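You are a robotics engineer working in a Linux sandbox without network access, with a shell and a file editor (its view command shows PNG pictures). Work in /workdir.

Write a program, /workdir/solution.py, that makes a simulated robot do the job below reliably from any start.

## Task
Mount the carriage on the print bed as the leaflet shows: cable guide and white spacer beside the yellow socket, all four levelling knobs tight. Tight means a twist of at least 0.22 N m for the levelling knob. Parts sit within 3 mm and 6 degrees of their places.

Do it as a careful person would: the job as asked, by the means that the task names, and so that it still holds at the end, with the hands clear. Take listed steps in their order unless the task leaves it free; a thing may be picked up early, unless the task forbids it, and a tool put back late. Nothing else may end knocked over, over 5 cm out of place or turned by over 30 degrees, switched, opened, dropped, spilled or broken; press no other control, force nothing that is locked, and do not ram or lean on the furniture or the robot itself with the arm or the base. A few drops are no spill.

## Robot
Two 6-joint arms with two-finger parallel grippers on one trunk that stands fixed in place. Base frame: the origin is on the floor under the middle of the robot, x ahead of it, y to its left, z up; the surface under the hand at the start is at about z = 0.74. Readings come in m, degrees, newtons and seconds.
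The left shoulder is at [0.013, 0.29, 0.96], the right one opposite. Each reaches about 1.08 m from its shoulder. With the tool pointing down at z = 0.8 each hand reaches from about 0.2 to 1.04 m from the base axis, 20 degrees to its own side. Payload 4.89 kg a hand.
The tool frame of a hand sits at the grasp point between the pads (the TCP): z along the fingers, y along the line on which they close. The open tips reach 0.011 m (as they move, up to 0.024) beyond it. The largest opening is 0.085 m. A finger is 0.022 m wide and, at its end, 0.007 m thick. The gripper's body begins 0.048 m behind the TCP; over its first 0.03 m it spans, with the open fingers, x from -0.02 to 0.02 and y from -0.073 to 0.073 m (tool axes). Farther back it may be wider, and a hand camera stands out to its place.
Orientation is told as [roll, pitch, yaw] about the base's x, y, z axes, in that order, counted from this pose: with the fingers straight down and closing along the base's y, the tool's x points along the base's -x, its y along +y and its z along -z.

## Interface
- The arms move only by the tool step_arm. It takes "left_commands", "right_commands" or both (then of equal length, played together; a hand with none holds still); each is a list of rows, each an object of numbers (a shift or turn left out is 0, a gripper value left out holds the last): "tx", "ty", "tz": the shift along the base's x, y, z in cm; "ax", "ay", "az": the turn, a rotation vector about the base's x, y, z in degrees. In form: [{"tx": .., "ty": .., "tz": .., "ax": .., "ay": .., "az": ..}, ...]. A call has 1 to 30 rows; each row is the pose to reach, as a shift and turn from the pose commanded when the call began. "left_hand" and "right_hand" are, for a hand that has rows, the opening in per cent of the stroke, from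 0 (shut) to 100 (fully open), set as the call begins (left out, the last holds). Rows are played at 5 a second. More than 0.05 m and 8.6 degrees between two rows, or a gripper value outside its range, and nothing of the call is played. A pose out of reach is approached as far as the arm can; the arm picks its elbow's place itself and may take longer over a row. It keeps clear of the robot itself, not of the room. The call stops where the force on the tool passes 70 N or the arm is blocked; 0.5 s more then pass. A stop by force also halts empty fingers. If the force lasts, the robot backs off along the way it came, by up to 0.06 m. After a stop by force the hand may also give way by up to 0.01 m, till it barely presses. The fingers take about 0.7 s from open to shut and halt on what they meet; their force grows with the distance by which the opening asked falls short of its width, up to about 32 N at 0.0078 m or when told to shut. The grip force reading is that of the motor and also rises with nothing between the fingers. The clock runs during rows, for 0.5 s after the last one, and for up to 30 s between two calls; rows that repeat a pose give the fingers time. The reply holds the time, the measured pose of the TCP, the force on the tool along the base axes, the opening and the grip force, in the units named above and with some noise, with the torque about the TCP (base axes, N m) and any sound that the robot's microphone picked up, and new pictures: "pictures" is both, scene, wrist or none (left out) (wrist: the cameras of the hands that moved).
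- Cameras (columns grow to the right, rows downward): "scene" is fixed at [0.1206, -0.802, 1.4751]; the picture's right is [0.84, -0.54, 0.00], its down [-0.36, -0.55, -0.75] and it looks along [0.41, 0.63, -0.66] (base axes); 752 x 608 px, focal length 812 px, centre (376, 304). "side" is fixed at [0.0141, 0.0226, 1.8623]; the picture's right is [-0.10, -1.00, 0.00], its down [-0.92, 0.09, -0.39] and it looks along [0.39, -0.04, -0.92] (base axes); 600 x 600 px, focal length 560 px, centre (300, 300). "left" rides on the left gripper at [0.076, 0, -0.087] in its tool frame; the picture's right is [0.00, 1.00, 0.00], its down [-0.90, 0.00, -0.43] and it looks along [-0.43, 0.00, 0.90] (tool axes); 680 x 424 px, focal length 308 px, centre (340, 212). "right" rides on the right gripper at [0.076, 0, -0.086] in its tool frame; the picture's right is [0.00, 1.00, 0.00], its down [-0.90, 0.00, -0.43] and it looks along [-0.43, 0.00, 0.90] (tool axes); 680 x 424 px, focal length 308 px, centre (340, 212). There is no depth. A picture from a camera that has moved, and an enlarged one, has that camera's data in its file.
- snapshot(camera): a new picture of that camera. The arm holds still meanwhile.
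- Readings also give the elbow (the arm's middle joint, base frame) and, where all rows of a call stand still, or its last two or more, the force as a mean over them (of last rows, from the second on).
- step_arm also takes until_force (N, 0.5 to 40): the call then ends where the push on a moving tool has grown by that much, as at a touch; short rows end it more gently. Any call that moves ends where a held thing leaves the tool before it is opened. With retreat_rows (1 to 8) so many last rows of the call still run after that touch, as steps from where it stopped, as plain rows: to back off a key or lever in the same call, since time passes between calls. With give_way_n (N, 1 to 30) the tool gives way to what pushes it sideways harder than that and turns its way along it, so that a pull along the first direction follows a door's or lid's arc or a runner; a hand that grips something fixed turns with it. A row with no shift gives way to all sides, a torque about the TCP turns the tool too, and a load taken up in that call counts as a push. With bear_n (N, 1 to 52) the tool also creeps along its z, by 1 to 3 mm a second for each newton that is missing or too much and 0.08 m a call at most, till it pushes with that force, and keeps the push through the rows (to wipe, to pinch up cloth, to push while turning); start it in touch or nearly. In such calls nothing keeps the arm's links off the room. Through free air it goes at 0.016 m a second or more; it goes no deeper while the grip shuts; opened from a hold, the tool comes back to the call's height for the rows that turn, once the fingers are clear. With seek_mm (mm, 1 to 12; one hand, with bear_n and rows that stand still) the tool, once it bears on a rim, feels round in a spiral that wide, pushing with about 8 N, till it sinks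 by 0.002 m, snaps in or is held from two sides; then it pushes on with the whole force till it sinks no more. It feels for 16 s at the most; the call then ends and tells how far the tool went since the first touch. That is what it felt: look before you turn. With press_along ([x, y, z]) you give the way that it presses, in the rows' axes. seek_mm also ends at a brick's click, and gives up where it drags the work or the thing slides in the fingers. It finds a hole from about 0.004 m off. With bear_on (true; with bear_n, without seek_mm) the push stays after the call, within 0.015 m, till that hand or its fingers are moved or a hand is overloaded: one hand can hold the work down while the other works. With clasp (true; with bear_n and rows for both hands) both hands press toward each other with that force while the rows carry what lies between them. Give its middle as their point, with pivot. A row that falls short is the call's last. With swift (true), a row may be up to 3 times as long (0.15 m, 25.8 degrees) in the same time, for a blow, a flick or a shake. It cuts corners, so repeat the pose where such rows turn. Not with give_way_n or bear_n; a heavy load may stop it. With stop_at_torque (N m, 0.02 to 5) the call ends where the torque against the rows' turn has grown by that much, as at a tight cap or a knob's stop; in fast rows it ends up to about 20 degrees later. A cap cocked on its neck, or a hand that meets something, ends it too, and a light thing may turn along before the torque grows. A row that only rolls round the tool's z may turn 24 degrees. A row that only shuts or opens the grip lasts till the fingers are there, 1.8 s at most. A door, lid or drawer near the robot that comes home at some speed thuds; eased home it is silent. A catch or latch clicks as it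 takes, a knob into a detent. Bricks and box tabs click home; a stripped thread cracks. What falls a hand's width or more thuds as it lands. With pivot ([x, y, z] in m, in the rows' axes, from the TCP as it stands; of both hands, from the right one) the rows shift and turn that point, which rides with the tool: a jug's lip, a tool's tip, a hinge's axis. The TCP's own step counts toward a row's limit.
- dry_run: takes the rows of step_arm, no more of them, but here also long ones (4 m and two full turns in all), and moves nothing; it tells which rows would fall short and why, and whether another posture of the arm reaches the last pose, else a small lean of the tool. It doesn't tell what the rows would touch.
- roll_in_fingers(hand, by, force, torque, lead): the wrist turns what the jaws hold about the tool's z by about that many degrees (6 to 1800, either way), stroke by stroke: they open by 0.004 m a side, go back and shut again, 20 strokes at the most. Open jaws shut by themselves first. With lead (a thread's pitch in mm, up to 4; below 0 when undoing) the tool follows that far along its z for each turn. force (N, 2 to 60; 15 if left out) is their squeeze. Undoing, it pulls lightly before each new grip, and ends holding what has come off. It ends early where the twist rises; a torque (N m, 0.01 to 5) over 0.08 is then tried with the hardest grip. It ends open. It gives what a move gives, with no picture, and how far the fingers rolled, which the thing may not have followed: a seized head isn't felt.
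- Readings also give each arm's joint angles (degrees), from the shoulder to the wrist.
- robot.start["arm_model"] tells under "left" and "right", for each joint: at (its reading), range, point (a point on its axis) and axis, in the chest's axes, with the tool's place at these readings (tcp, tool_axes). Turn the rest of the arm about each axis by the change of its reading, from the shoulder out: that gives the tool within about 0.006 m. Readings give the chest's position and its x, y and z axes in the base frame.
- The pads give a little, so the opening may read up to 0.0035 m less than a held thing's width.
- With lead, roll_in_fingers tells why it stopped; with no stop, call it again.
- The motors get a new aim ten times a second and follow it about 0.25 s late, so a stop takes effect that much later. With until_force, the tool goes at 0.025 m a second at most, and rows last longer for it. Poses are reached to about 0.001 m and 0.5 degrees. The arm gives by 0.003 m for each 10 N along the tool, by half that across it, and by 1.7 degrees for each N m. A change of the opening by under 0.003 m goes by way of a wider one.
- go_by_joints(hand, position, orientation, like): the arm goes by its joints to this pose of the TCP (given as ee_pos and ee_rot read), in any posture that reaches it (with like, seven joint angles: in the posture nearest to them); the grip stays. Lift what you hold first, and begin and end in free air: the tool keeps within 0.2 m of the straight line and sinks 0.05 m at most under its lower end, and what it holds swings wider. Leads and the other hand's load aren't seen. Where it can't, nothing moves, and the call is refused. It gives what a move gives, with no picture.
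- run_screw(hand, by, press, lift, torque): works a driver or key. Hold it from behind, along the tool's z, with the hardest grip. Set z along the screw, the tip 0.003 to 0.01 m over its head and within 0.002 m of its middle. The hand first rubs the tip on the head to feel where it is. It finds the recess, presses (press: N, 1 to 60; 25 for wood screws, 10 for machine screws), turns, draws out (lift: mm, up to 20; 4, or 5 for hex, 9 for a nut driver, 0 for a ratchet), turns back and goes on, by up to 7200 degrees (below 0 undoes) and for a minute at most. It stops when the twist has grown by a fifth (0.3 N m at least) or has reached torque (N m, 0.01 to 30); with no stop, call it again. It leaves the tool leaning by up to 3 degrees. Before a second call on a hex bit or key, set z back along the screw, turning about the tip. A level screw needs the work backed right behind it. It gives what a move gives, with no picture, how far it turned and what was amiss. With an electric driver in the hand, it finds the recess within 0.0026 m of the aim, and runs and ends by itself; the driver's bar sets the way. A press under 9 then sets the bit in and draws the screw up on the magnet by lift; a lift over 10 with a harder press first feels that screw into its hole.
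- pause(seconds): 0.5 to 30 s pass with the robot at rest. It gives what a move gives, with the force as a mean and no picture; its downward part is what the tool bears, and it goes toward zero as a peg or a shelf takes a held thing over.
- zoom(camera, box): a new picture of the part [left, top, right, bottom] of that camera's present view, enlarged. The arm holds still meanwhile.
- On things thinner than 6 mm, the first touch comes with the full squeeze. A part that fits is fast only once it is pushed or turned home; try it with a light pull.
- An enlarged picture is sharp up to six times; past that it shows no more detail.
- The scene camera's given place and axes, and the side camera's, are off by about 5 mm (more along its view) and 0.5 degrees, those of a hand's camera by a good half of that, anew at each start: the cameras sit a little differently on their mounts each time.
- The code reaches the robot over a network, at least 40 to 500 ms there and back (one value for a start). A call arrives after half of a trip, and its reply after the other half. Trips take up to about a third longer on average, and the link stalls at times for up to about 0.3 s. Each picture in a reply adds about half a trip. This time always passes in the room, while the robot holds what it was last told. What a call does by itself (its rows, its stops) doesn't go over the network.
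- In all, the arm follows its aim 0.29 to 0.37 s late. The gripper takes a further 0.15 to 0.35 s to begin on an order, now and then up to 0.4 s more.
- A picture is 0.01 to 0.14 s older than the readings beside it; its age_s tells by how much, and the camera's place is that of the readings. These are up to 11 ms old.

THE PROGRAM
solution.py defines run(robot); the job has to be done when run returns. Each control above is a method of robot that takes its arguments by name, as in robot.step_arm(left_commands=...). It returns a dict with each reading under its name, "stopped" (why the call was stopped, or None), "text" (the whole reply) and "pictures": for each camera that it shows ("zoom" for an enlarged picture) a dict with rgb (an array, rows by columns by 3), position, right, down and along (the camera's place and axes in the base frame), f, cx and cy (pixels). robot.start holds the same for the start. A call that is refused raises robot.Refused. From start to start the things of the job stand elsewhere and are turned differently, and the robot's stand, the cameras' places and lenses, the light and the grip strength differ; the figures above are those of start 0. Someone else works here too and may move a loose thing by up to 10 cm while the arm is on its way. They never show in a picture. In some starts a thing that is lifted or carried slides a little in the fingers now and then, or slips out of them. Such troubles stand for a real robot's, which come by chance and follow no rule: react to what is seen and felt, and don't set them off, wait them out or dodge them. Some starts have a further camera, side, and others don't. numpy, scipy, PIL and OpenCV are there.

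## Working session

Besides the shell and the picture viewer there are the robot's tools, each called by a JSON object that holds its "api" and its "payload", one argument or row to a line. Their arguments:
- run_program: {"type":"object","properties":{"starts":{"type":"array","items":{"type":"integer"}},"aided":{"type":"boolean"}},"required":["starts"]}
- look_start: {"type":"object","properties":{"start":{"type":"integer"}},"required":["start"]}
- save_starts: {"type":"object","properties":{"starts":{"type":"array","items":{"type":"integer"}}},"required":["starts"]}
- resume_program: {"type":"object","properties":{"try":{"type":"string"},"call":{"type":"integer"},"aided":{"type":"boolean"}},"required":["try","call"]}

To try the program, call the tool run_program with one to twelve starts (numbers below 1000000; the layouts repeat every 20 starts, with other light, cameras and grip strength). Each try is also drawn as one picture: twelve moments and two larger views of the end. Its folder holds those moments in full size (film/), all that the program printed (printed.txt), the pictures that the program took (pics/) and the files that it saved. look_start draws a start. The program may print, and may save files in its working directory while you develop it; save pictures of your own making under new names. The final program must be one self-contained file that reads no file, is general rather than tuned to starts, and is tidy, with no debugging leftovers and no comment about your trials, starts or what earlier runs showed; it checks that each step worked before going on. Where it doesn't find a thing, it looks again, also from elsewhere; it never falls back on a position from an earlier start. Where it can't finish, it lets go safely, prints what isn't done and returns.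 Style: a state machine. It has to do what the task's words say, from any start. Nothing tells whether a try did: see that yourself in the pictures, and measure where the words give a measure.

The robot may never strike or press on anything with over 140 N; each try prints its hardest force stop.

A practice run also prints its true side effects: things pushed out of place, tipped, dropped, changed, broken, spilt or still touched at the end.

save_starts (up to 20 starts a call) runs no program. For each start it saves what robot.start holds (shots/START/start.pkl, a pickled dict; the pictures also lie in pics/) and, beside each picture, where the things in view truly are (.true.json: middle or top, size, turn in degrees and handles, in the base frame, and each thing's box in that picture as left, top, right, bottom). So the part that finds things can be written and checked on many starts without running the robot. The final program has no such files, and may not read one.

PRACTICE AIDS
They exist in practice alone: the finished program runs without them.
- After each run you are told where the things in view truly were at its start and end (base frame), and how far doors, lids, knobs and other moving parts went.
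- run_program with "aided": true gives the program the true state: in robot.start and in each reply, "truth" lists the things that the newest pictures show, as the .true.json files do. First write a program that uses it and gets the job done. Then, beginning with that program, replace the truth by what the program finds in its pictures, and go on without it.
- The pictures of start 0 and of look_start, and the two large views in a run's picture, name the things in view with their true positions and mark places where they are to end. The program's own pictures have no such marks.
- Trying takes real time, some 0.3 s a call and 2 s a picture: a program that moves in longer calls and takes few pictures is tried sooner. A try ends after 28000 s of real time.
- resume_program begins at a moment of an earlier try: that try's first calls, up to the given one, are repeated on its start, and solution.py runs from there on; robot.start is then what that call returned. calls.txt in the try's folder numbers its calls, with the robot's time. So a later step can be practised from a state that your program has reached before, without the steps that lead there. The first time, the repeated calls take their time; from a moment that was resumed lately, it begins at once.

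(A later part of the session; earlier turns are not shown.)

View /tmp/scenes0.png

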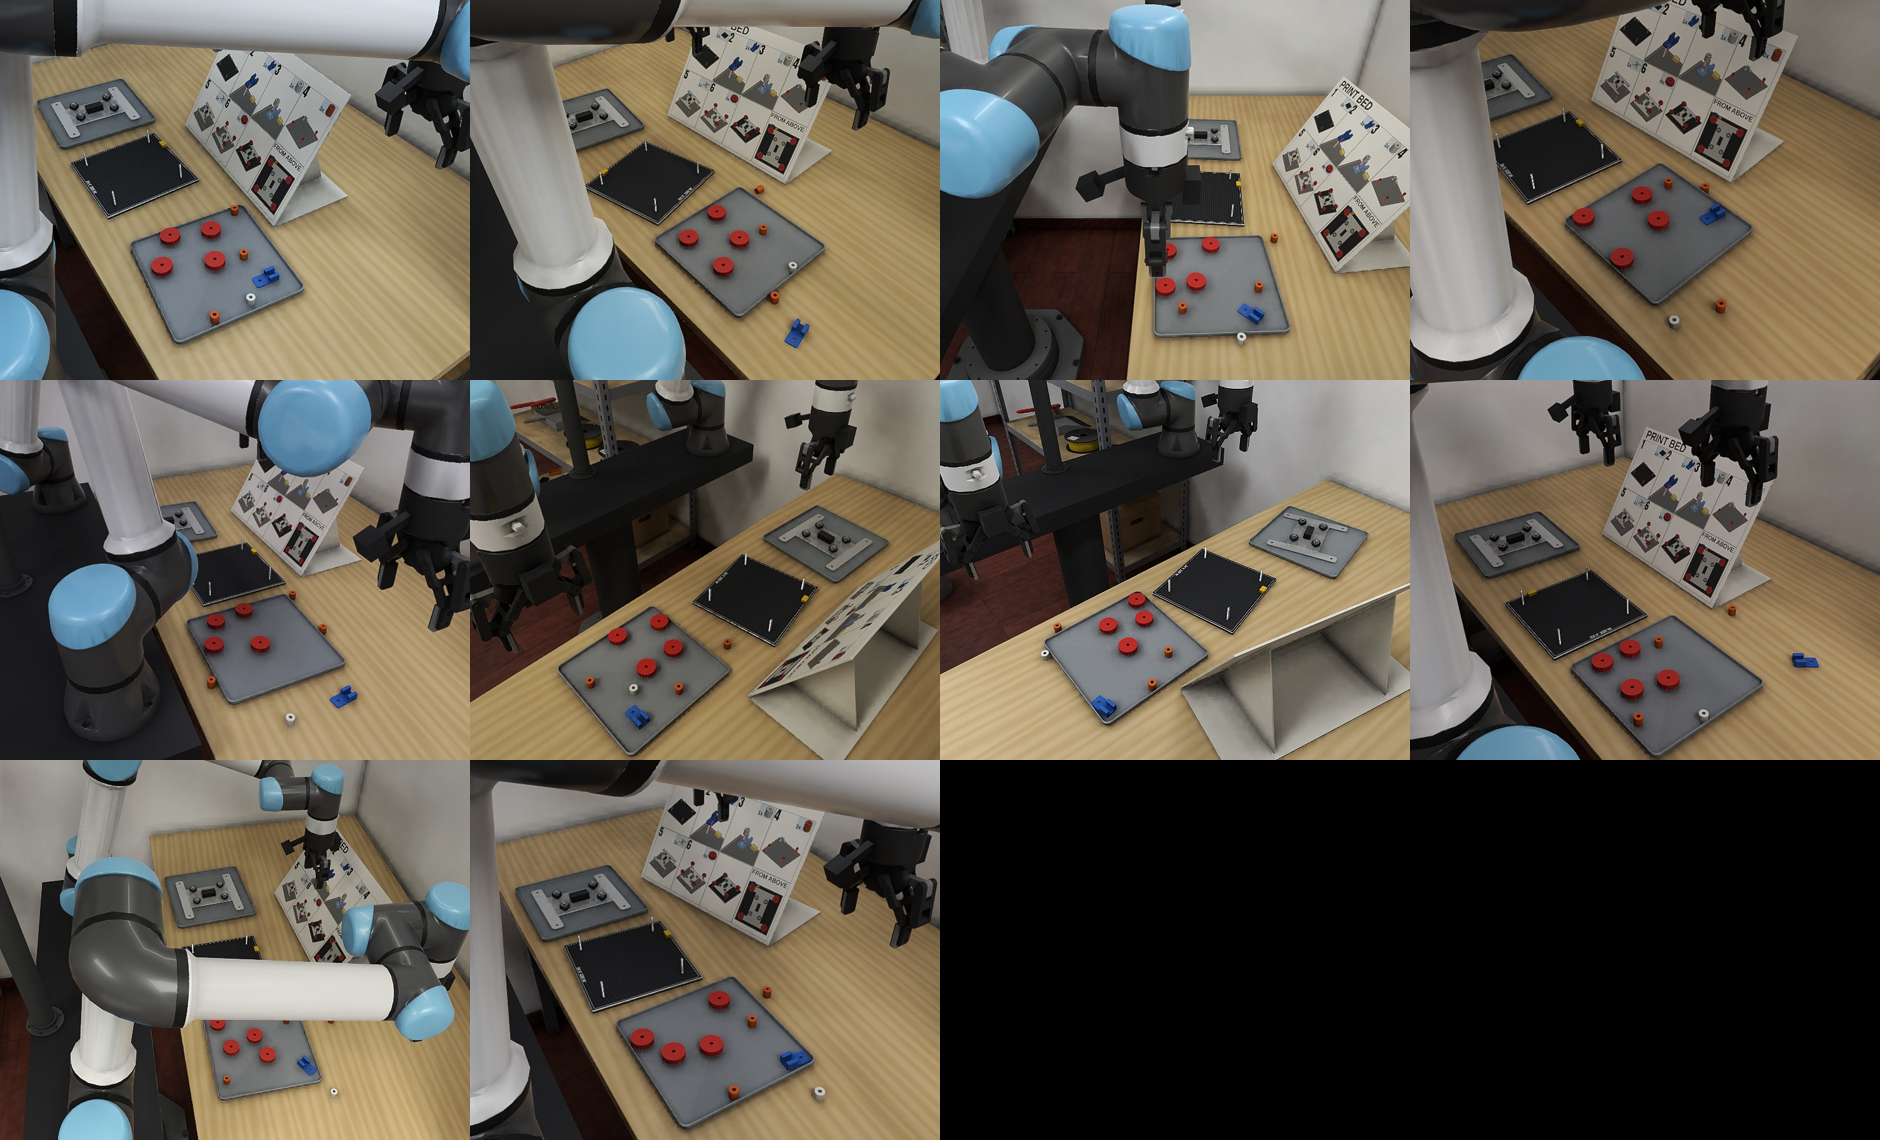

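View /tmp/scenes1.png

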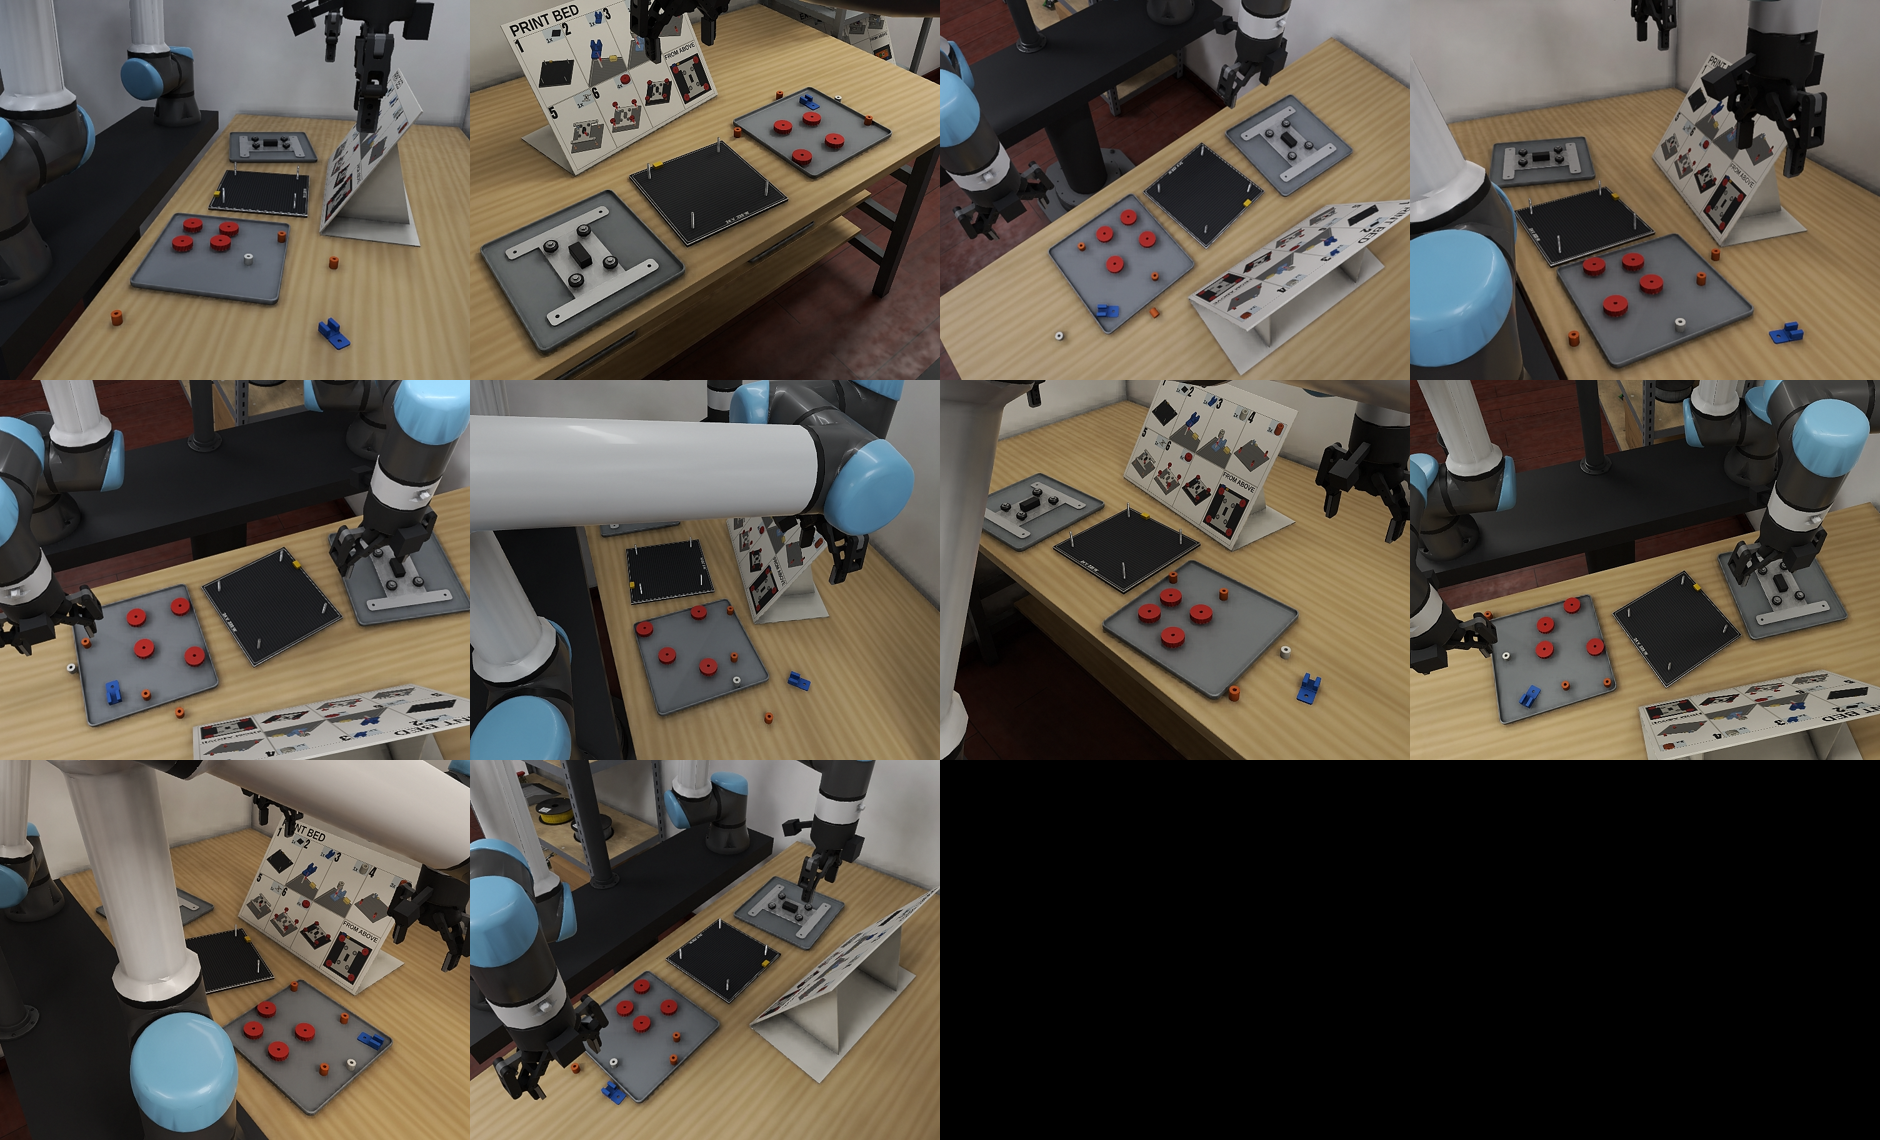

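```bash
cd /workdir; cat > /tmp/summ.py <<'E'
import pickle, json, glob, numpy as np
for i in range(20):
    th={}
    for f in glob.glob(f'shots/{i}/pics/*.true.json'):
        for t in json.load(open(f))['things']:
            th[(t['name'],tuple(t['centre']))]=t
    for k,t in sorted(th.items()):
        if t['tilt']!=0 or set(t)-{'name','centre','size','yaw','tilt','foot_top_z','box'}: print(i,t)
    print(i,sorted(set(k[0] for k in th)))
E
python3 /tmp/summ.py
```

```text
0 ['bed carriage', 'cable guide', 'heated print bed', 'levelling knob', 'print bed fittings tray', 'print bed leaflet', 'print bed parts tray', 'short spacer', 'tall spacer']
1 {'name': 'tall spacer', 'centre': [0.572, -0.149, 0.747], 'size': [0.016, 0.016, 0.018], 'yaw': -88.0, 'tilt': 90, 'foot_top_z': [0.737, 0.758], 'box': [137, 142, 156, 160]}
1 ['bed carriage', 'cable guide', 'heated print bed', 'levelling knob', 'print bed fittings tray', 'print bed leaflet', 'print bed parts tray', 'short spacer', 'tall spacer']
2 ['bed carriage', 'cable guide', 'heated print bed', 'levelling knob', 'print bed fittings tray', 'print bed parts tray', 'short spacer', 'tall spacer']
3 ['bed carriage', 'cable guide', 'heated print bed', 'levelling knob', 'print bed fittings tray', 'print bed leaflet', 'print bed parts tray', 'short spacer', 'tall spacer']
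4 ['bed carriage', 'cable guide', 'heated print bed', 'levelling knob', 'print bed fittings tray', 'print bed leaflet', 'short spacer', 'tall spacer']
5 ['bed carriage', 'cable guide', 'heated print bed', 'levelling knob', 'print bed fittings tray', 'print bed leaflet', 'print bed parts tray', 'short spacer', 'tall spacer']
6 ['bed carriage', 'cable guide', 'heated print bed', 'levelling knob', 'print bed fittings tray', 'print bed parts tray', 'short spacer', 'tall spacer']
7 ['bed carriage', 'cable guide', 'heated print bed', 'levelling knob', 'print bed fittings tray', 'print bed leaflet', 'print bed parts tray', 'short spacer', 'tall spacer']
8 ['bed carriage', 'cable guide', 'heated print bed', 'levelling knob', 'print bed fittings tray', 'print bed leaflet', 'print bed parts tray', 'short spacer', 'tall spacer']
9 ['bed carriage', 'cable guide', 'heated print bed', 'levelling knob', 'print bed fittings tray', 'print bed leaflet', 'print bed parts tray', 'short spacer', 'tall spacer']
10 ['bed carriage', 'cable guide', 'heated print bed', 'levelling knob', 'print bed fittings tray', 'print bed leaflet', 'print bed parts tray', 'short spacer', 'tall spacer']
11 ['bed carriage', 'cable guide', 'heated print bed', 'levelling knob', 'print bed fittings tray', 'print bed leaflet', 'print bed parts tray', 'short spacer', 'tall spacer']
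12 {'name': 'tall spacer', 'centre': [0.771, -0.204, 0.747], 'size': [0.016, 0.016, 0.018], 'yaw': 89.0, 'tilt': 90, 'foot_top_z': [0.737, 0.758], 'box': [97, 223, 113, 238]}
12 ['bed carriage', 'cable guide', 'heated print bed', 'levelling knob', 'print bed fittings tray', 'print bed leaflet', 'print bed parts tray', 'short spacer', 'tall spacer']
13 ['bed carriage', 'cable guide', 'heated print bed', 'levelling knob', 'print bed fittings tray', 'print bed leaflet', 'short spacer', 'tall spacer']
14 ['bed carriage', 'cable guide', 'heated print bed', 'levelling knob', 'print bed fittings tray', 'print bed leaflet', 'print bed parts tray', 'short spacer', 'tall spacer']
15 ['bed carriage', 'cable guide', 'heated print bed', 'levelling knob', 'print bed fittings tray', 'print bed leaflet', 'print bed parts tray', 'short spacer', 'tall spacer']
16 ['bed carriage', 'cable guide', 'heated print bed', 'levelling knob', 'print bed fittings tray', 'print bed leaflet', 'print bed parts tray', 'short spacer', 'tall spacer']
17 ['bed carriage', 'cable guide', 'heated print bed', 'levelling knob', 'print bed fittings tray', 'print bed leaflet', 'print bed parts tray', 'short spacer', 'tall spacer']
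18 ['bed carriage', 'cable guide', 'heated print bed', 'levelling knob', 'print bed fittings tray', 'print bed leaflet', 'short spacer', 'tall spacer']
19 ['bed carriage', 'cable guide', 'heated print bed', 'levelling knob', 'print bed fittings tray', 'print bed leaflet', 'print bed parts tray', 'short spacer', 'tall spacer']
```

{"api": "look_start", "payload": {
  "start": 1
}}

```text
time: 0.0
left_ee_pos: [0.5535, 0.0877, 1.0258]
left_ee_rot: [0.0, 0.0, 0.0]
left_ft_force: [0.5, 0.0, 1.1]
left_ft_torque: [0.04, -0.01, 0.0]
left_width: 0.0854
left_grasp_force: 0.0
left_joint angles: [20.9, 13.9, 0.0, 91.6, 105.5, 90.0, 20.9]
left_elbow: [0.1518, 0.3771, 1.3738]
right_ee_pos: [0.5342, -0.321, 1.0495]
right_ee_rot: [0.0, 0.0, 0.0]
right_ft_force: [0.7, -0.1, -0.3]
right_ft_torque: [0.03, -0.01, 0.04]
right_width: 0.0853
right_grasp_force: 0.0
right_joint angles: [-4.3, -2.1, 0.0, 105.8, 103.8, 90.0, -4.3]
right_elbow: [0.0432, -0.4107, 1.385]
chest position: [-0.0001, -0.0001, 0.96]
chest axes: [[1.0, 0.0, 0.0], [0.0, 1.0, 0.0], [0.0, 0.0, 1.0]]
pictures: runs/002_start1/pics/000_scene.png, runs/002_start1/pics/000_right.png, runs/002_start1/pics/000_left.png, runs/002_start1/pics/000_side.png
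```

View /workdir/runs/002_start1/pics/000_scene.png

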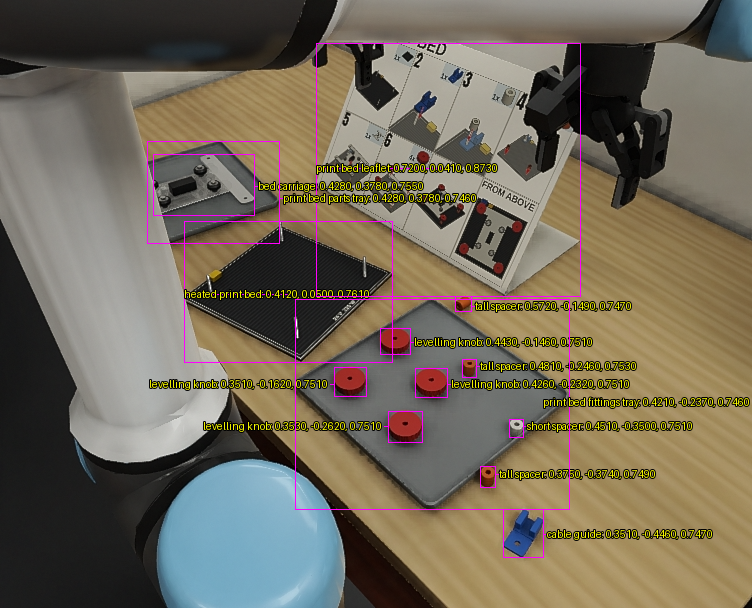

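```bash
cd /workdir; python3 -c "
from PIL import Image
for part in range(2):
    W=Image.new('RGB',(4*450,3*450))
    for j in range(10):
        i=part*10+j
        im=Image.open(f'shots/{i}/pics/000_side.png').resize((450,450))
        W.paste(im,((j%4)*450,(j//4)*450))
    W.save(f'/tmp/sides{part}.png')
"
```

```text
(no output)
```

View /tmp/sides0.png

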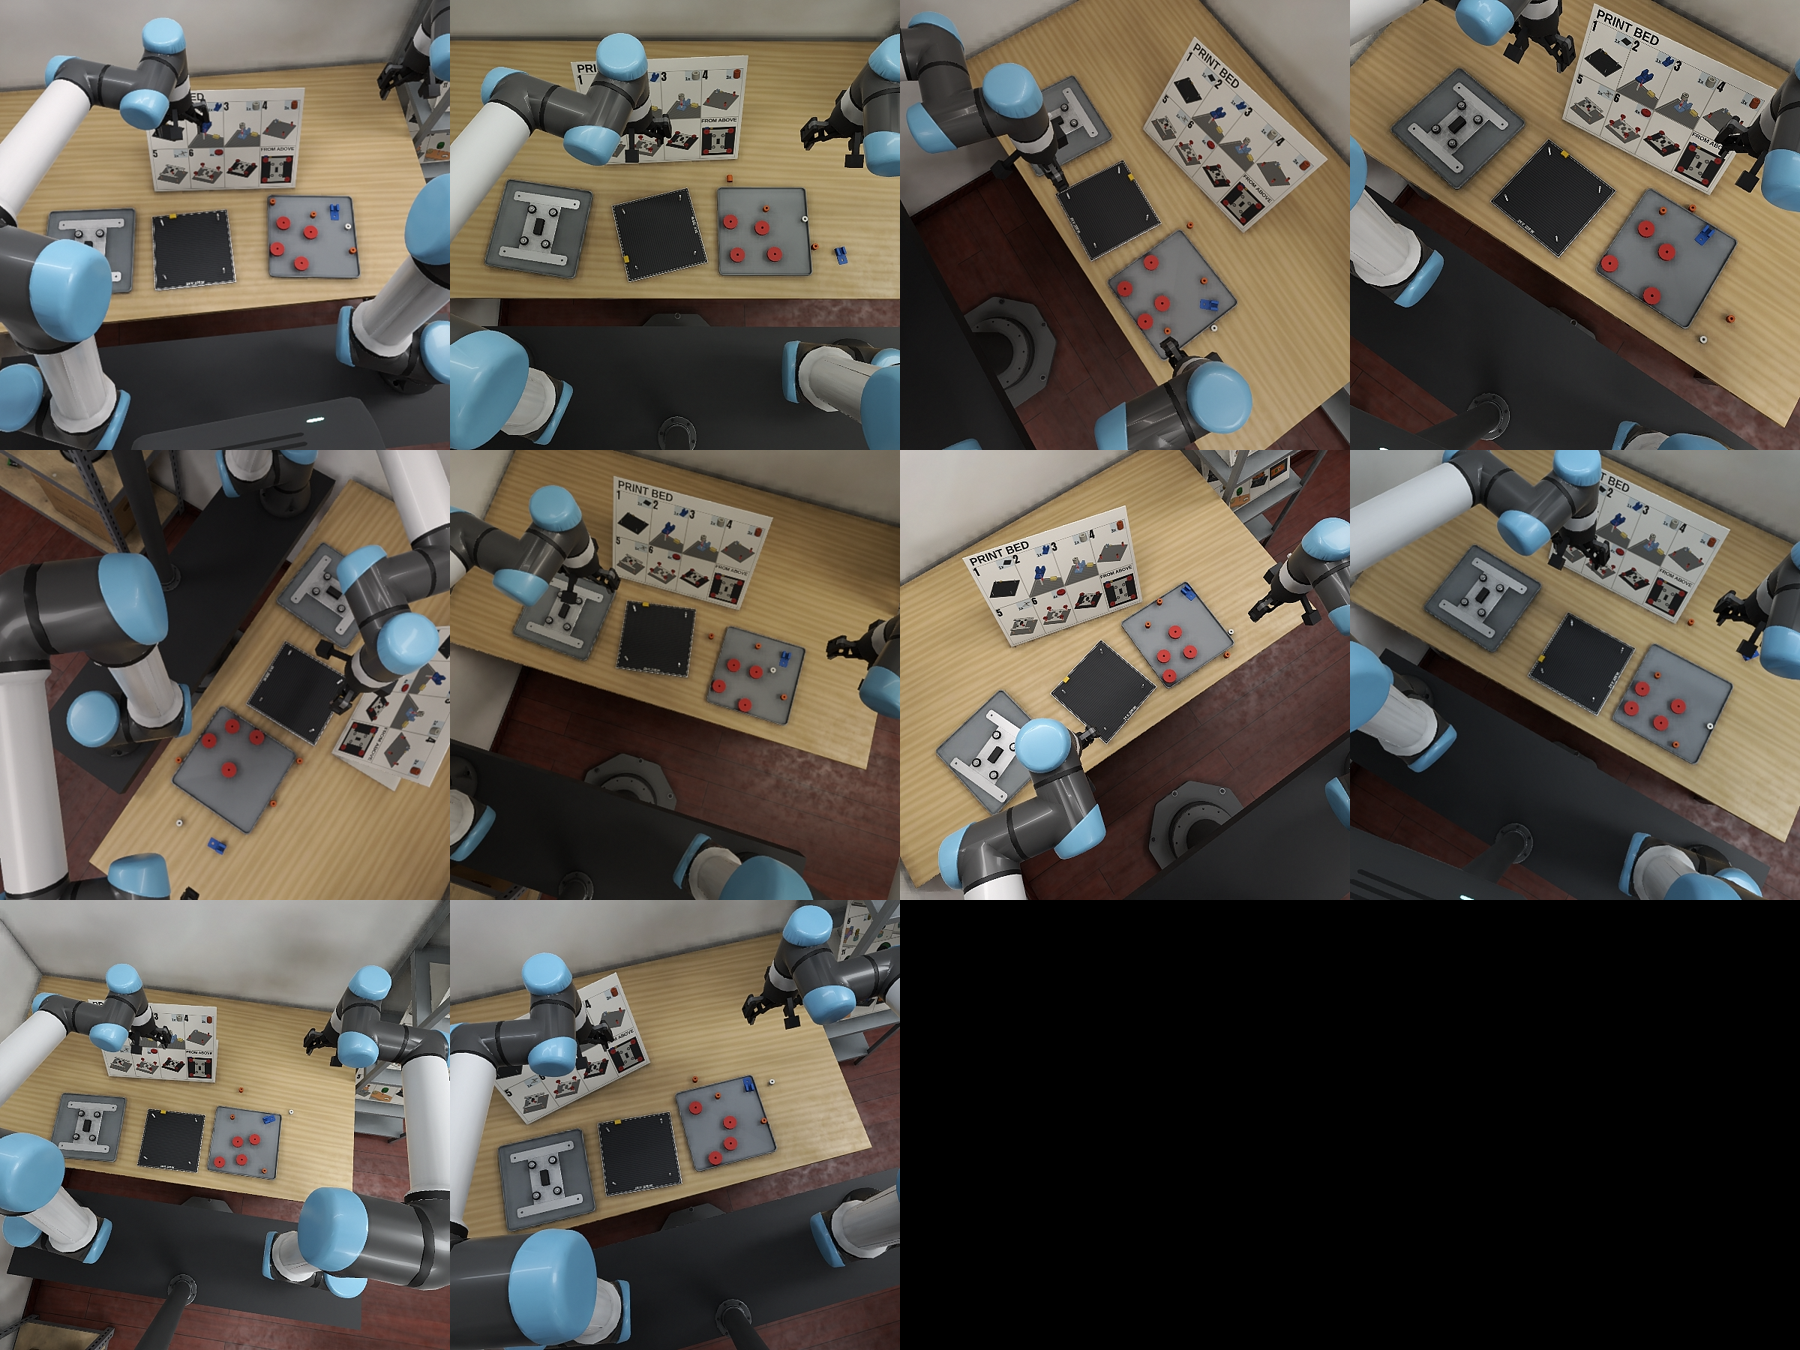

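```bash
mkdir -p /workdir/dev; cd /workdir; cat > dev/base.py <<'E'
import numpy as np, cv2, pickle, time
from scipy.spatial.transform import Rotation as Rot
R0 = np.diag([-1.0, 1.0, -1.0])
def rpy2R(rpy):
    return Rot.from_euler('xyz', rpy, degrees=True).as_matrix() @ R0
def down(yaw): return rpy2R([0,0,yaw])
class Arm:
    def __init__(s, robot, side):
        s.robot=robot; s.side=side; s.last=robot.start
        s.p=np.array(robot.start[side+'_ee_pos']); s.R=rpy2R(robot.start[side+'_ee_rot'])
    def pos(s): return np.array(s.last[s.side+'_ee_pos'])
    def rot(s): return rpy2R(s.last[s.side+'_ee_rot'])
    def move(s, p=None, R=None, hand=None, step=0.04, ang=8.0, hold=1, **kw):
        p=s.p if p is None else np.array(p,float); R=s.R if R is None else R
        d=p-s.p; rv=Rot.from_matrix(R@s.R.T).as_rotvec(degrees=True)
        n=max(1,int(np.ceil(np.linalg.norm(d)/step)),int(np.ceil(np.linalg.norm(rv)/ang)))
        assert n+hold<=30
        rows=[]
        for i in list(range(1,n+1))+[n]*hold:
            f=i/n
            rows.append(dict(tx=d[0]*f*100,ty=d[1]*f*100,tz=d[2]*f*100,ax=rv[0]*f,ay=rv[1]*f,az=rv[2]*f))
        a={s.side+'_commands':rows}
        if hand is not None: a[s.side+'_hand']=hand
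        s.last=s.robot.step_arm(**a,**kw)
        if s.last['stopped']:
            print('stopped',s.last['stopped'])
            s.p=s.pos(); s.R=s.rot()
        else:
            s.p=p; s.R=R
        return s.last
def T(r,name):
    return [t for t in r['truth'] if t['name']==name]
E
cat dev/base.py > solution.py; cat >> solution.py <<'E'
def run(robot):
    L=Arm(robot,'left'); Rr=Arm(robot,'right')
    print(robot.start['truth'])
    st=robot.start
    bed=np.array(T(st,'heated print bed')[0]['centre']); car=np.array(T(st,'bed carriage')[0]['centre'])
    g=np.array(T(st,'cable guide')[0]['centre'])
    r=L.move([0.45,0.45,1.05],pictures='wrist'); print(r['text'])
    r=Rr.move([0.45,-0.4,1.05],pictures='wrist'); print(r['text'])
    r=robot.snapshot(camera='side'); print(r['text'])
    for b in ([320,0,600,280],[320,20,440,140],[380,60,480,160],[430,80,530,180],[480,100,580,200],[290,90,390,190],[340,110,440,210],[390,130,490,230],[440,150,550,260]):
        r=robot.zoom(camera='side',box=b); print(r['text'], {k:(v if k!='rgb' else v.shape) for k,v in r['pictures']['zoom'].items()})
    L.move([car[0]+0.02,car[1],0.87],pictures='wrist')
    L.move([car[0],car[1],0.80],pictures='wrist')
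    r=robot.zoom(camera='left',box=[170,150,510,424]); print(r['text'], {k:(v if k!='rgb' else v.shape) for k,v in r['pictures']['zoom'].items()})
    L.move([car[0],car[1],1.0])
    Rr.move([g[0],g[1],0.95])
    Rr.move([g[0],g[1],0.79],pictures='wrist')
    robot.zoom(camera='right',box=[260,180,420,340])
    Rr.move([g[0],g[1],0.95])
    Rr.move([bed[0],bed[1],0.95],pictures='wrist')
    r=Rr.move([bed[0],bed[1],0.86],pictures='wrist')
    print(r['text'])
    r=Rr.move([bed[0]+0.085,bed[1]+0.085,0.82],pictures='wrist')
    robot.zoom(camera='right',box=[260,140,420,300])
    print(r['text'])
    Rr.move([bed[0],bed[1],0.95])
E
```

```text
(no output)
```

{"api": "run_program", "payload": {
  "starts": [3],
  "aided": true
}}

```text
start 3: the program ran to its end; ended at 34 s after 25 calls; force stops 0; side effects: none; picture: runs/003_start3/film.png
truly, at the start (base frame, m): heated print bed middle [0.397, 0.171, 0.761], turned -96.0 degrees; cable guide middle [0.512, -0.187, 0.751], turned -99.0 degrees; short spacer middle [0.299, -0.302, 0.747], turned -148.0 degrees; tall spacer middle [0.509, -0.073, 0.753], turned 101.0 degrees; tall spacer middle [0.555, -0.129, 0.749], turned 159.0 degrees; tall spacer middle [0.373, -0.331, 0.749], turned 3.0 degrees; bed carriage middle [0.419, 0.481, 0.755], turned -99.0 degrees; levelling knob middle [0.329, -0.035, 0.751], turned -170.0 degrees; levelling knob middle [0.319, -0.156, 0.751], turned -76.0 degrees; levelling knob middle [0.448, -0.063, 0.751], turned 146.0 degrees; levelling knob middle [0.426, -0.132, 0.751], turned -90.0 degrees; print bed leaflet middle [0.693, 0.068, 0.873], turned -87.0 degrees; print bed parts tray middle [0.419, 0.481, 0.746], turned -99.0 degrees; print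 bed fittings tray middle [0.421, -0.137, 0.746], turned -90.0 degrees
truly, at the end (base frame, m): heated print bed middle [0.397, 0.171, 0.761], turned -96.0 degrees; cable guide middle [0.512, -0.187, 0.751], turned -99.0 degrees; short spacer middle [0.299, -0.302, 0.747], turned -148.0 degrees; tall spacer middle [0.509, -0.073, 0.753], turned 101.0 degrees; tall spacer middle [0.555, -0.129, 0.749], turned 159.0 degrees; tall spacer middle [0.373, -0.331, 0.749], turned 3.0 degrees; bed carriage middle [0.419, 0.481, 0.755], turned -99.0 degrees; levelling knob middle [0.329, -0.035, 0.751], turned -170.0 degrees; levelling knob middle [0.319, -0.156, 0.751], turned -76.0 degrees; levelling knob middle [0.448, -0.063, 0.751], turned 146.0 degrees; levelling knob middle [0.426, -0.132, 0.751], turned -90.0 degrees; print bed parts tray middle [0.419, 0.481, 0.746], turned -99.0 degrees; print bed leaflet middle [0.693, 0.068, 0.873], turned -87.0 degrees; print bed fittings tray middle [0.421, -0.137, 0.746], turned -90.0 degrees
-0.9597]), 'f': 3770.1, 'cx': -240.0, 'cy': 1140.0, 'age_s': 0.111, 'rgb': (600, 600, 3)}
6.00 times; it has an f, cx and cy of its own {'position': array([ 0.0984, -0.0904,  1.8403]), 'right': array([ 0.549 , -0.8359,  0.    ]), 'down': array([-0.8022, -0.5268, -0.281 ]), 'along': array([ 0.2349,  0.1543, -0.9597]), 'f': 3770.1, 'cx': -540.0, 'cy': 1020.0, 'age_s': 0.122, 'rgb': (600, 600, 3)}
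5.45 times; it has an f, cx and cy of its own {'position': array([ 0.0984, -0.0904,  1.8403]), 'right': array([ 0.549 , -0.8359,  0.    ]), 'down': array([-0.8022, -0.5268, -0.281 ]), 'along': array([ 0.2349,  0.1543, -0.9597]), 'f': 3427.4, 'cx': -763.6, 'cy': 818.2, 'age_s': 0.094, 'rgb': (600, 600, 3)}
1.55 times; it has an f, cx and cy of its own {'position': array([0.3423, 0.4807, 0.887 ]), 'right': array([-7.e-04,  1.e+00, -1.e-03]), 'down': array([0.9026, 0.0011, 0.4305]), 'along': array([ 4.305e-01, -5.000e-04, -9.026e-01]), 'f': 476.5, 'cx': 340.0, 'cy': 95.9, 'age_s': 0.104, 'rgb': (424, 680, 3)}
time: 28.9
left_ee_pos: [0.418, 0.4808, 0.9999]
left_ee_rot: [0.0, 0.0, 0.0]
left_ft_force: [0.1, -0.3, -0.5]
left_ft_torque: [0.01, 0.0, -0.02]
left_width: 0.0851
left_grasp_force: 0.0
left_joint angles: [-31.3, -18.6, 0.0, 126.6, 108.0, 90.0, -31.3]
left_elbow: [-0.0543, 0.3468, 1.3642]
right_ee_pos: [0.3968, 0.1704, 0.8601]
right_ee_rot: [0.0, 0.0, 0.0]
right_ft_force: [-0.1, -0.3, -0.2]
right_ft_torque: [0.0, 0.02, 0.01]
right_width: 0.0851
right_grasp_force: 0.0
right_joint angles: [48.9, 33.8, 0.0, 88.8, 122.6, 90.0, 48.9]
right_elbow: [0.2082, -0.2345, 1.3144]
right joints allow a turn about the tool's z of: [120.0, -220.0]
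chest position: [0.0002, -0.0001, 0.96]
chest axes: [[1.0, 0.0, 0.0], [0.0, 1.0, 0.0], [0.0, 0.0, 1.0]]
time: 31.0
left_ee_pos: [0.418, 0.4808, 0.9999]
left_ee_rot: [0.0, 0.0, 0.0]
left_ft_force: [-0.9, 0.5, 0.4]
left_ft_torque: [0.01, 0.05, 0.01]
left_width: 0.0851
left_grasp_force: 0.1
left_joint angles: [-31.3, -18.6, 0.0, 126.6, 108.0, 90.0, -31.3]
left_elbow: [-0.0543, 0.3468, 1.3642]
right_ee_pos: [0.4818, 0.2557, 0.8204]
right_ee_rot: [-0.1, 0.1, 0.0]
right_ft_force: [-0.5, -0.6, -1.1]
right_ft_torque: [-0.02, -0.01, 0.0]
right_width: 0.0851
right_grasp_force: 0.0
right_joint angles: [48.3, 51.0, 0.0, 64.0, 114.9, 90.0, 48.3]
right_elbow: [0.2723, -0.1687, 1.2285]
right joints allow a turn about the tool's z of: [120.0, -220.0]
chest position: [0.0002, -0.0001, 0.96]
chest axes: [[1.0, 0.0, 0.0], [0.0, 1.0, 0.0], [0.0, 0.0, 1.0]]
```

```bash
cd /workdir; ls runs/003_start3 runs/003_start3/pics; cat runs/003_start3/calls.txt; head -c 6000 runs/003_start3/printed.txt
```

```text
runs/003_start3:
calls.txt
film
film.png
pics
printed.txt
solution.py

runs/003_start3/pics:
000_left.json
000_left.png
000_right.json
000_right.png
000_scene.json
000_scene.png
000_side.json
000_side.png
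001_left.json
001_left.png
002_right.json
002_right.png
003_side.json
003_side.png
005_zoom.json
005_zoom.png
006_zoom.json
006_zoom.png
007_zoom.json
007_zoom.png
008_zoom.json
008_zoom.png
009_zoom.json
009_zoom.png
010_zoom.json
010_zoom.png
011_zoom.json
011_zoom.png
012_zoom.json
012_zoom.png
013_zoom.json
013_zoom.png
014_left.json
014_left.png
016_left.json
016_left.png
017_zoom.json
017_zoom.png
021_right.json
021_right.png
022_zoom.json
022_zoom.png
024_right.json
024_right.png
026_right.json
026_right.png
027_right.json
027_right.png
028_zoom.json
028_zoom.png
1 2.1 s step_arm
2 4.9 s step_arm
3 5.3 s snapshot
4 5.8 s zoom
5 6.3 s zoom
6 6.8 s zoom
7 7.2 s zoom
8 7.7 s zoom
9 8.2 s zoom
10 8.6 s zoom
11 9.0 s zoom
12 9.5 s zoom
13 11.8 s step_arm
14 13.7 s step_arm
15 14.1 s zoom
16 16.5 s step_arm
17 19.1 s step_arm
18 21.1 s step_arm
19 21.5 s zoom
20 23.7 s step_arm
21 26.9 s step_arm
22 28.9 s step_arm
23 31.0 s step_arm
24 31.5 s zoom
25 33.9 s step_arm
[{'name': 'heated print bed', 'centre': [0.397, 0.171, 0.761], 'size': [0.22, 0.22, 0.043], 'yaw': -96.0, 'tilt': 0, 'foot_top_z': [0.74, 0.783]}, {'name': 'cable guide', 'centre': [0.512, -0.187, 0.751], 'size': [0.024, 0.045, 0.015], 'yaw': -99.0, 'tilt': 0, 'foot_top_z': [0.744, 0.759]}, {'name': 'short spacer', 'centre': [0.299, -0.302, 0.747], 'size': [0.016, 0.016, 0.015], 'yaw': -148.0, 'tilt': 0, 'foot_top_z': [0.74, 0.755]}, {'name': 'tall spacer', 'centre': [0.509, -0.073, 0.753], 'size': [0.016, 0.016, 0.018], 'yaw': 101.0, 'tilt': 0, 'foot_top_z': [0.744, 0.762]}, {'name': 'tall spacer', 'centre': [0.555, -0.129, 0.749], 'size': [0.016, 0.016, 0.018], 'yaw': 159.0, 'tilt': 0, 'foot_top_z': [0.74, 0.758]}, {'name': 'tall spacer', 'centre': [0.373, -0.331, 0.749], 'size': [0.016, 0.016, 0.018], 'yaw':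 3.0, 'tilt': 0, 'foot_top_z': [0.74, 0.758]}, {'name': 'bed carriage', 'centre': [0.419, 0.481, 0.755], 'size': [0.186, 0.186, 0.022], 'yaw': -99.0, 'tilt': 0, 'foot_top_z': [0.744, 0.766]}, {'name': 'levelling knob', 'centre': [0.329, -0.035, 0.751], 'size': [0.04, 0.04, 0.015], 'yaw': -170.0, 'tilt': 0, 'foot_top_z': [0.744, 0.759]}, {'name': 'levelling knob', 'centre': [0.319, -0.156, 0.751], 'size': [0.04, 0.04, 0.015], 'yaw': -76.0, 'tilt': 0, 'foot_top_z': [0.744, 0.759]}, {'name': 'levelling knob', 'centre': [0.448, -0.063, 0.751], 'size': [0.04, 0.04, 0.015], 'yaw': 146.0, 'tilt': 0, 'foot_top_z': [0.744, 0.759]}, {'name': 'levelling knob', 'centre': [0.426, -0.132, 0.751], 'size': [0.04, 0.04, 0.015], 'yaw': -90.0, 'tilt': 0, 'foot_top_z': [0.744, 0.759]}, {'name': 'print bed leaflet', 'centre': [0.693, 0.068, 0.873], 'size': [0.42, 0.193, 0.265], 'yaw': -87.0, 'tilt': 0, 'foot_top_z': [0.74, 1.005]}, {'name': 'print bed parts tray', 'centre': [0.419, 0.481, 0.746], 'size': [0.25, 0.25, 0.012], 'yaw': -99.0, 'tilt': 0, 'foot_top_z': [0.74, 0.752]}, {'name': 'print bed fittings tray', 'centre': [0.421, -0.137, 0.746], 'size': [0.25, 0.25, 0.012], 'yaw': -90.0, 'tilt': 0, 'foot_top_z': [0.74, 0.752]}]
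time: 2.1
left_ee_pos: [0.4512, 0.4504, 1.0498]
left_ee_rot: [-0.1, -0.1, 0.0]
left_ft_force: [-0.7, -1.2, 0.3]
left_ft_torque: [0.02, -0.02, 0.01]
left_width: 0.0851
left_grasp_force: 0.0
left_joint angles: [-24.5, -15.8, 0.0, 117.1, 101.3, 89.9, -24.5]
left_elbow: [-0.0449, 0.3678, 1.3715]
right_ee_pos: [0.5367, -0.1618, 1.0821]
right_ee_rot: [0.0, 0.0, 0.0]
right_ft_force: [-0.4, -0.2, -0.9]
right_ft_torque: [-0.01, -0.01, -0.02]
right_width: 0.0851
right_grasp_force: 0.0
right_joint angles: [14.1, 5.1, 0.0, 93.6, 98.7, 90.0, 14.1]
right_elbow: [0.0952, -0.4034, 1.3791]
left joints allow a turn about the tool's z of: [150.0, -200.0]
chest position: [0.0002, -0.0001, 0.96]
chest axes: [[1.0, 0.0001, 0.0], [-0.0001, 1.0, 0.0], [0.0, 0.0, 1.0]]
time: 4.9
left_ee_pos: [0.4516, 0.4502, 1.0499]
left_ee_rot: [0.0, 0.0, 0.0]
left_ft_force: [-0.2, 0.0, 0.3]
left_ft_torque: [0.01, 0.0, 0.0]
left_width: 0.0851
left_grasp_force: 0.2
left_joint angles: [-24.4, -15.8, 0.0, 117.1, 101.3, 90.0, -24.4]
left_elbow: [-0.0429, 0.3658, 1.3657]
right_ee_pos: [0.4504, -0.3993, 1.0488]
right_ee_rot: [0.0, 0.0, 0.0]
right_ft_force: [0.1, -0.4, -0.5]
right_ft_torque: [0.0, 0.06, 0.01]
right_width: 0.0851
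right_grasp_force: 0.0
right_joint angles: [-17.0, -16.0, 0.0, 117.4, 101.4, 89.9, -17.0]
right_elbow: [-0.0498, -0.3778, 1.368]
right joints allow a turn about the tool's z of: [190.0, -150.0]
chest position: [0.0002, -0.0001, 0.96]
chest axes: [[1.0, -0.0001, -0.0001], [0.0001, 1.0, 0.0], [0.0001, 0.0, 1.0]]
taken
2.14 times; it has an f, cx and cy of its own {'position': array([ 0.0984, -0.0904,  1.8403]), 'right': array([ 0.549 , -0.8359,  0.    ]), 'down': array([-0.8022, -0.5268, -0.281 ]), 'along': array([ 0.2349,  0.1543, -0.9597]), 'f': 1346.5, 'cx': -42.9, 'cy': 642.9, 'age_s': 0.113, 'rgb': (600, 600, 3)}
5.00 times; it has an f, cx and cy of its own {'position': array([ 0.0984, -0.0904,  1.8403]), 'right': array([ 0.549 , -0.8359,  0.    ]), 'down': array([-0.8022, -0.5268, -0.281 ]), 'along': array([ 0.2349,  0.1543, -0.9597]), 'f': 3141.8, 'cx': -100.0, 'cy': 1400.0, 'age_s': 0.108, 'rgb': (600, 600, 3)}
6.00 times; it has an f, cx and cy of its own {'position': array([ 0.0984, -0.0904,  1.8403]), 'right': array([ 0.549 , -0.8359,  0.    ]), 'down': array([-0.8022, -0.5268, -0.281 ]), 'along': array([ 0.2349,  0.1543, -0.9597]), 'f': 3770.1, 'cx': -480.0, 'cy': 1440.0, 'age_s': 0.099, 'rgb': (600, 600, 3)}
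6.00 times; it has an f, cx and cy of its own {'position': array([ 0.0984, -0.0904,  1.8403]), 'right': array([ 0.549 , -0.8359,  0.    ]), 'down': array([-0.8022, -0.5268, -0.281 ]), 'along': array([ 0.2349,  0.1543, -0.9597]), 'f': 3770.1, 'cx': -780.0, 'cy': 1320.0, 'age_s': 0.094, 'rgb': (600, 600, 3)}
6.00 times; it has an f, cx and cy of its own {'position': array([ 0.0984, -0.0904,  1.8403]), 'right': array([ 0.549 , -0.8359,  0.    ]), 'down': array([-0.8022, -0.5268, -0.281 ]), 'along': array([ 0.2349,  0.1543, -0.9597]), 'f': 3770.1, 'cx': -1080.0, 'cy': 1200.0, 'age_s': 0.109, 'rgb': (600, 600, 3)}
6.00 times; it has an f, cx and cy of its own {'position': array([ 0.0984, -0.0904,  1.8403]), 'right': array([ 0.549 , -0.8359,  0.    ]), 'down': array([-0.8022, -0.5268, -0.281 ]), 'along': array([ 0.2349,  0.1543, -0.9597]), 'f': 3770.1, 'cx': 60.0, 'cy': 1260.0, 'age_s': 0.1, 'rgb': (600, 600, 3)}
6.00 times; it has an f, cx and cy of its own {'position': array([ 0.0984, -0.0904,  1.8403]), 'right': array([ 0.549 , -0.8359,  0.    ]), 'down': array([-0.8022, -0.5268, -0.281 ]), 'along': array([ 0.2349,  0.1543, -0.9597]), 'f': 3770.1, 'cx': -240.0, 'cy': 1140.0, 'age_s': 0.111, 'rgb': (600, 600, 3)}
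6.00 times; it has an f, cx and cy of its own {'position': array([ 0.0984, -0.0904,  1.8403]), 'right': array([ 0.549 , -0.8359,  0.    ]), 'down': array([-0.8022, -0.5268, -0.281 ]), 'along': array([ 0.2349,  0.1543, -0.9597]), 'f': 3770.1, 'cx': -540.0, 'cy': 1020.0, 'age_s': 
```

```bash
cd /workdir; cat > dev/mont.py <<'E'
import sys
from PIL import Image, ImageDraw
out=sys.argv[1]; cols=int(sys.argv[2]); sc=float(sys.argv[3]); fs=sys.argv[4:]
ims=[Image.open(f).convert('RGB') for f in fs]
w=int(max(i.width for i in ims)*sc); h=int(max(i.height for i in ims)*sc)
rows=(len(ims)+cols-1)//cols
W=Image.new('RGB',(w*cols,h*rows))
for j,(im,f) in enumerate(zip(ims,fs)):
    im=im.resize((int(im.width*sc),int(im.height*sc)),Image.LANCZOS)
    ImageDraw.Draw(im).text((3,3),'/'.join(f.split('/')[-3::2]),fill=(0,255,0))
    W.paste(im,((j%cols)*w,(j//cols)*h))
W.save(out)
E
cd runs/003_start3/pics; python3 ../../../dev/mont.py /tmp/m.png 3 1 00[5-9]_zoom.png 01[0-3]_zoom.png;  python3 ../../../dev/mont.py /tmp/m2.png 3 1 014_left.png 016_left.png 017_zoom.png 021_right.png 022_zoom.png 024_right.png 026_right.png 027_right.png 028_zoom.png
```

```text
(no output)
```

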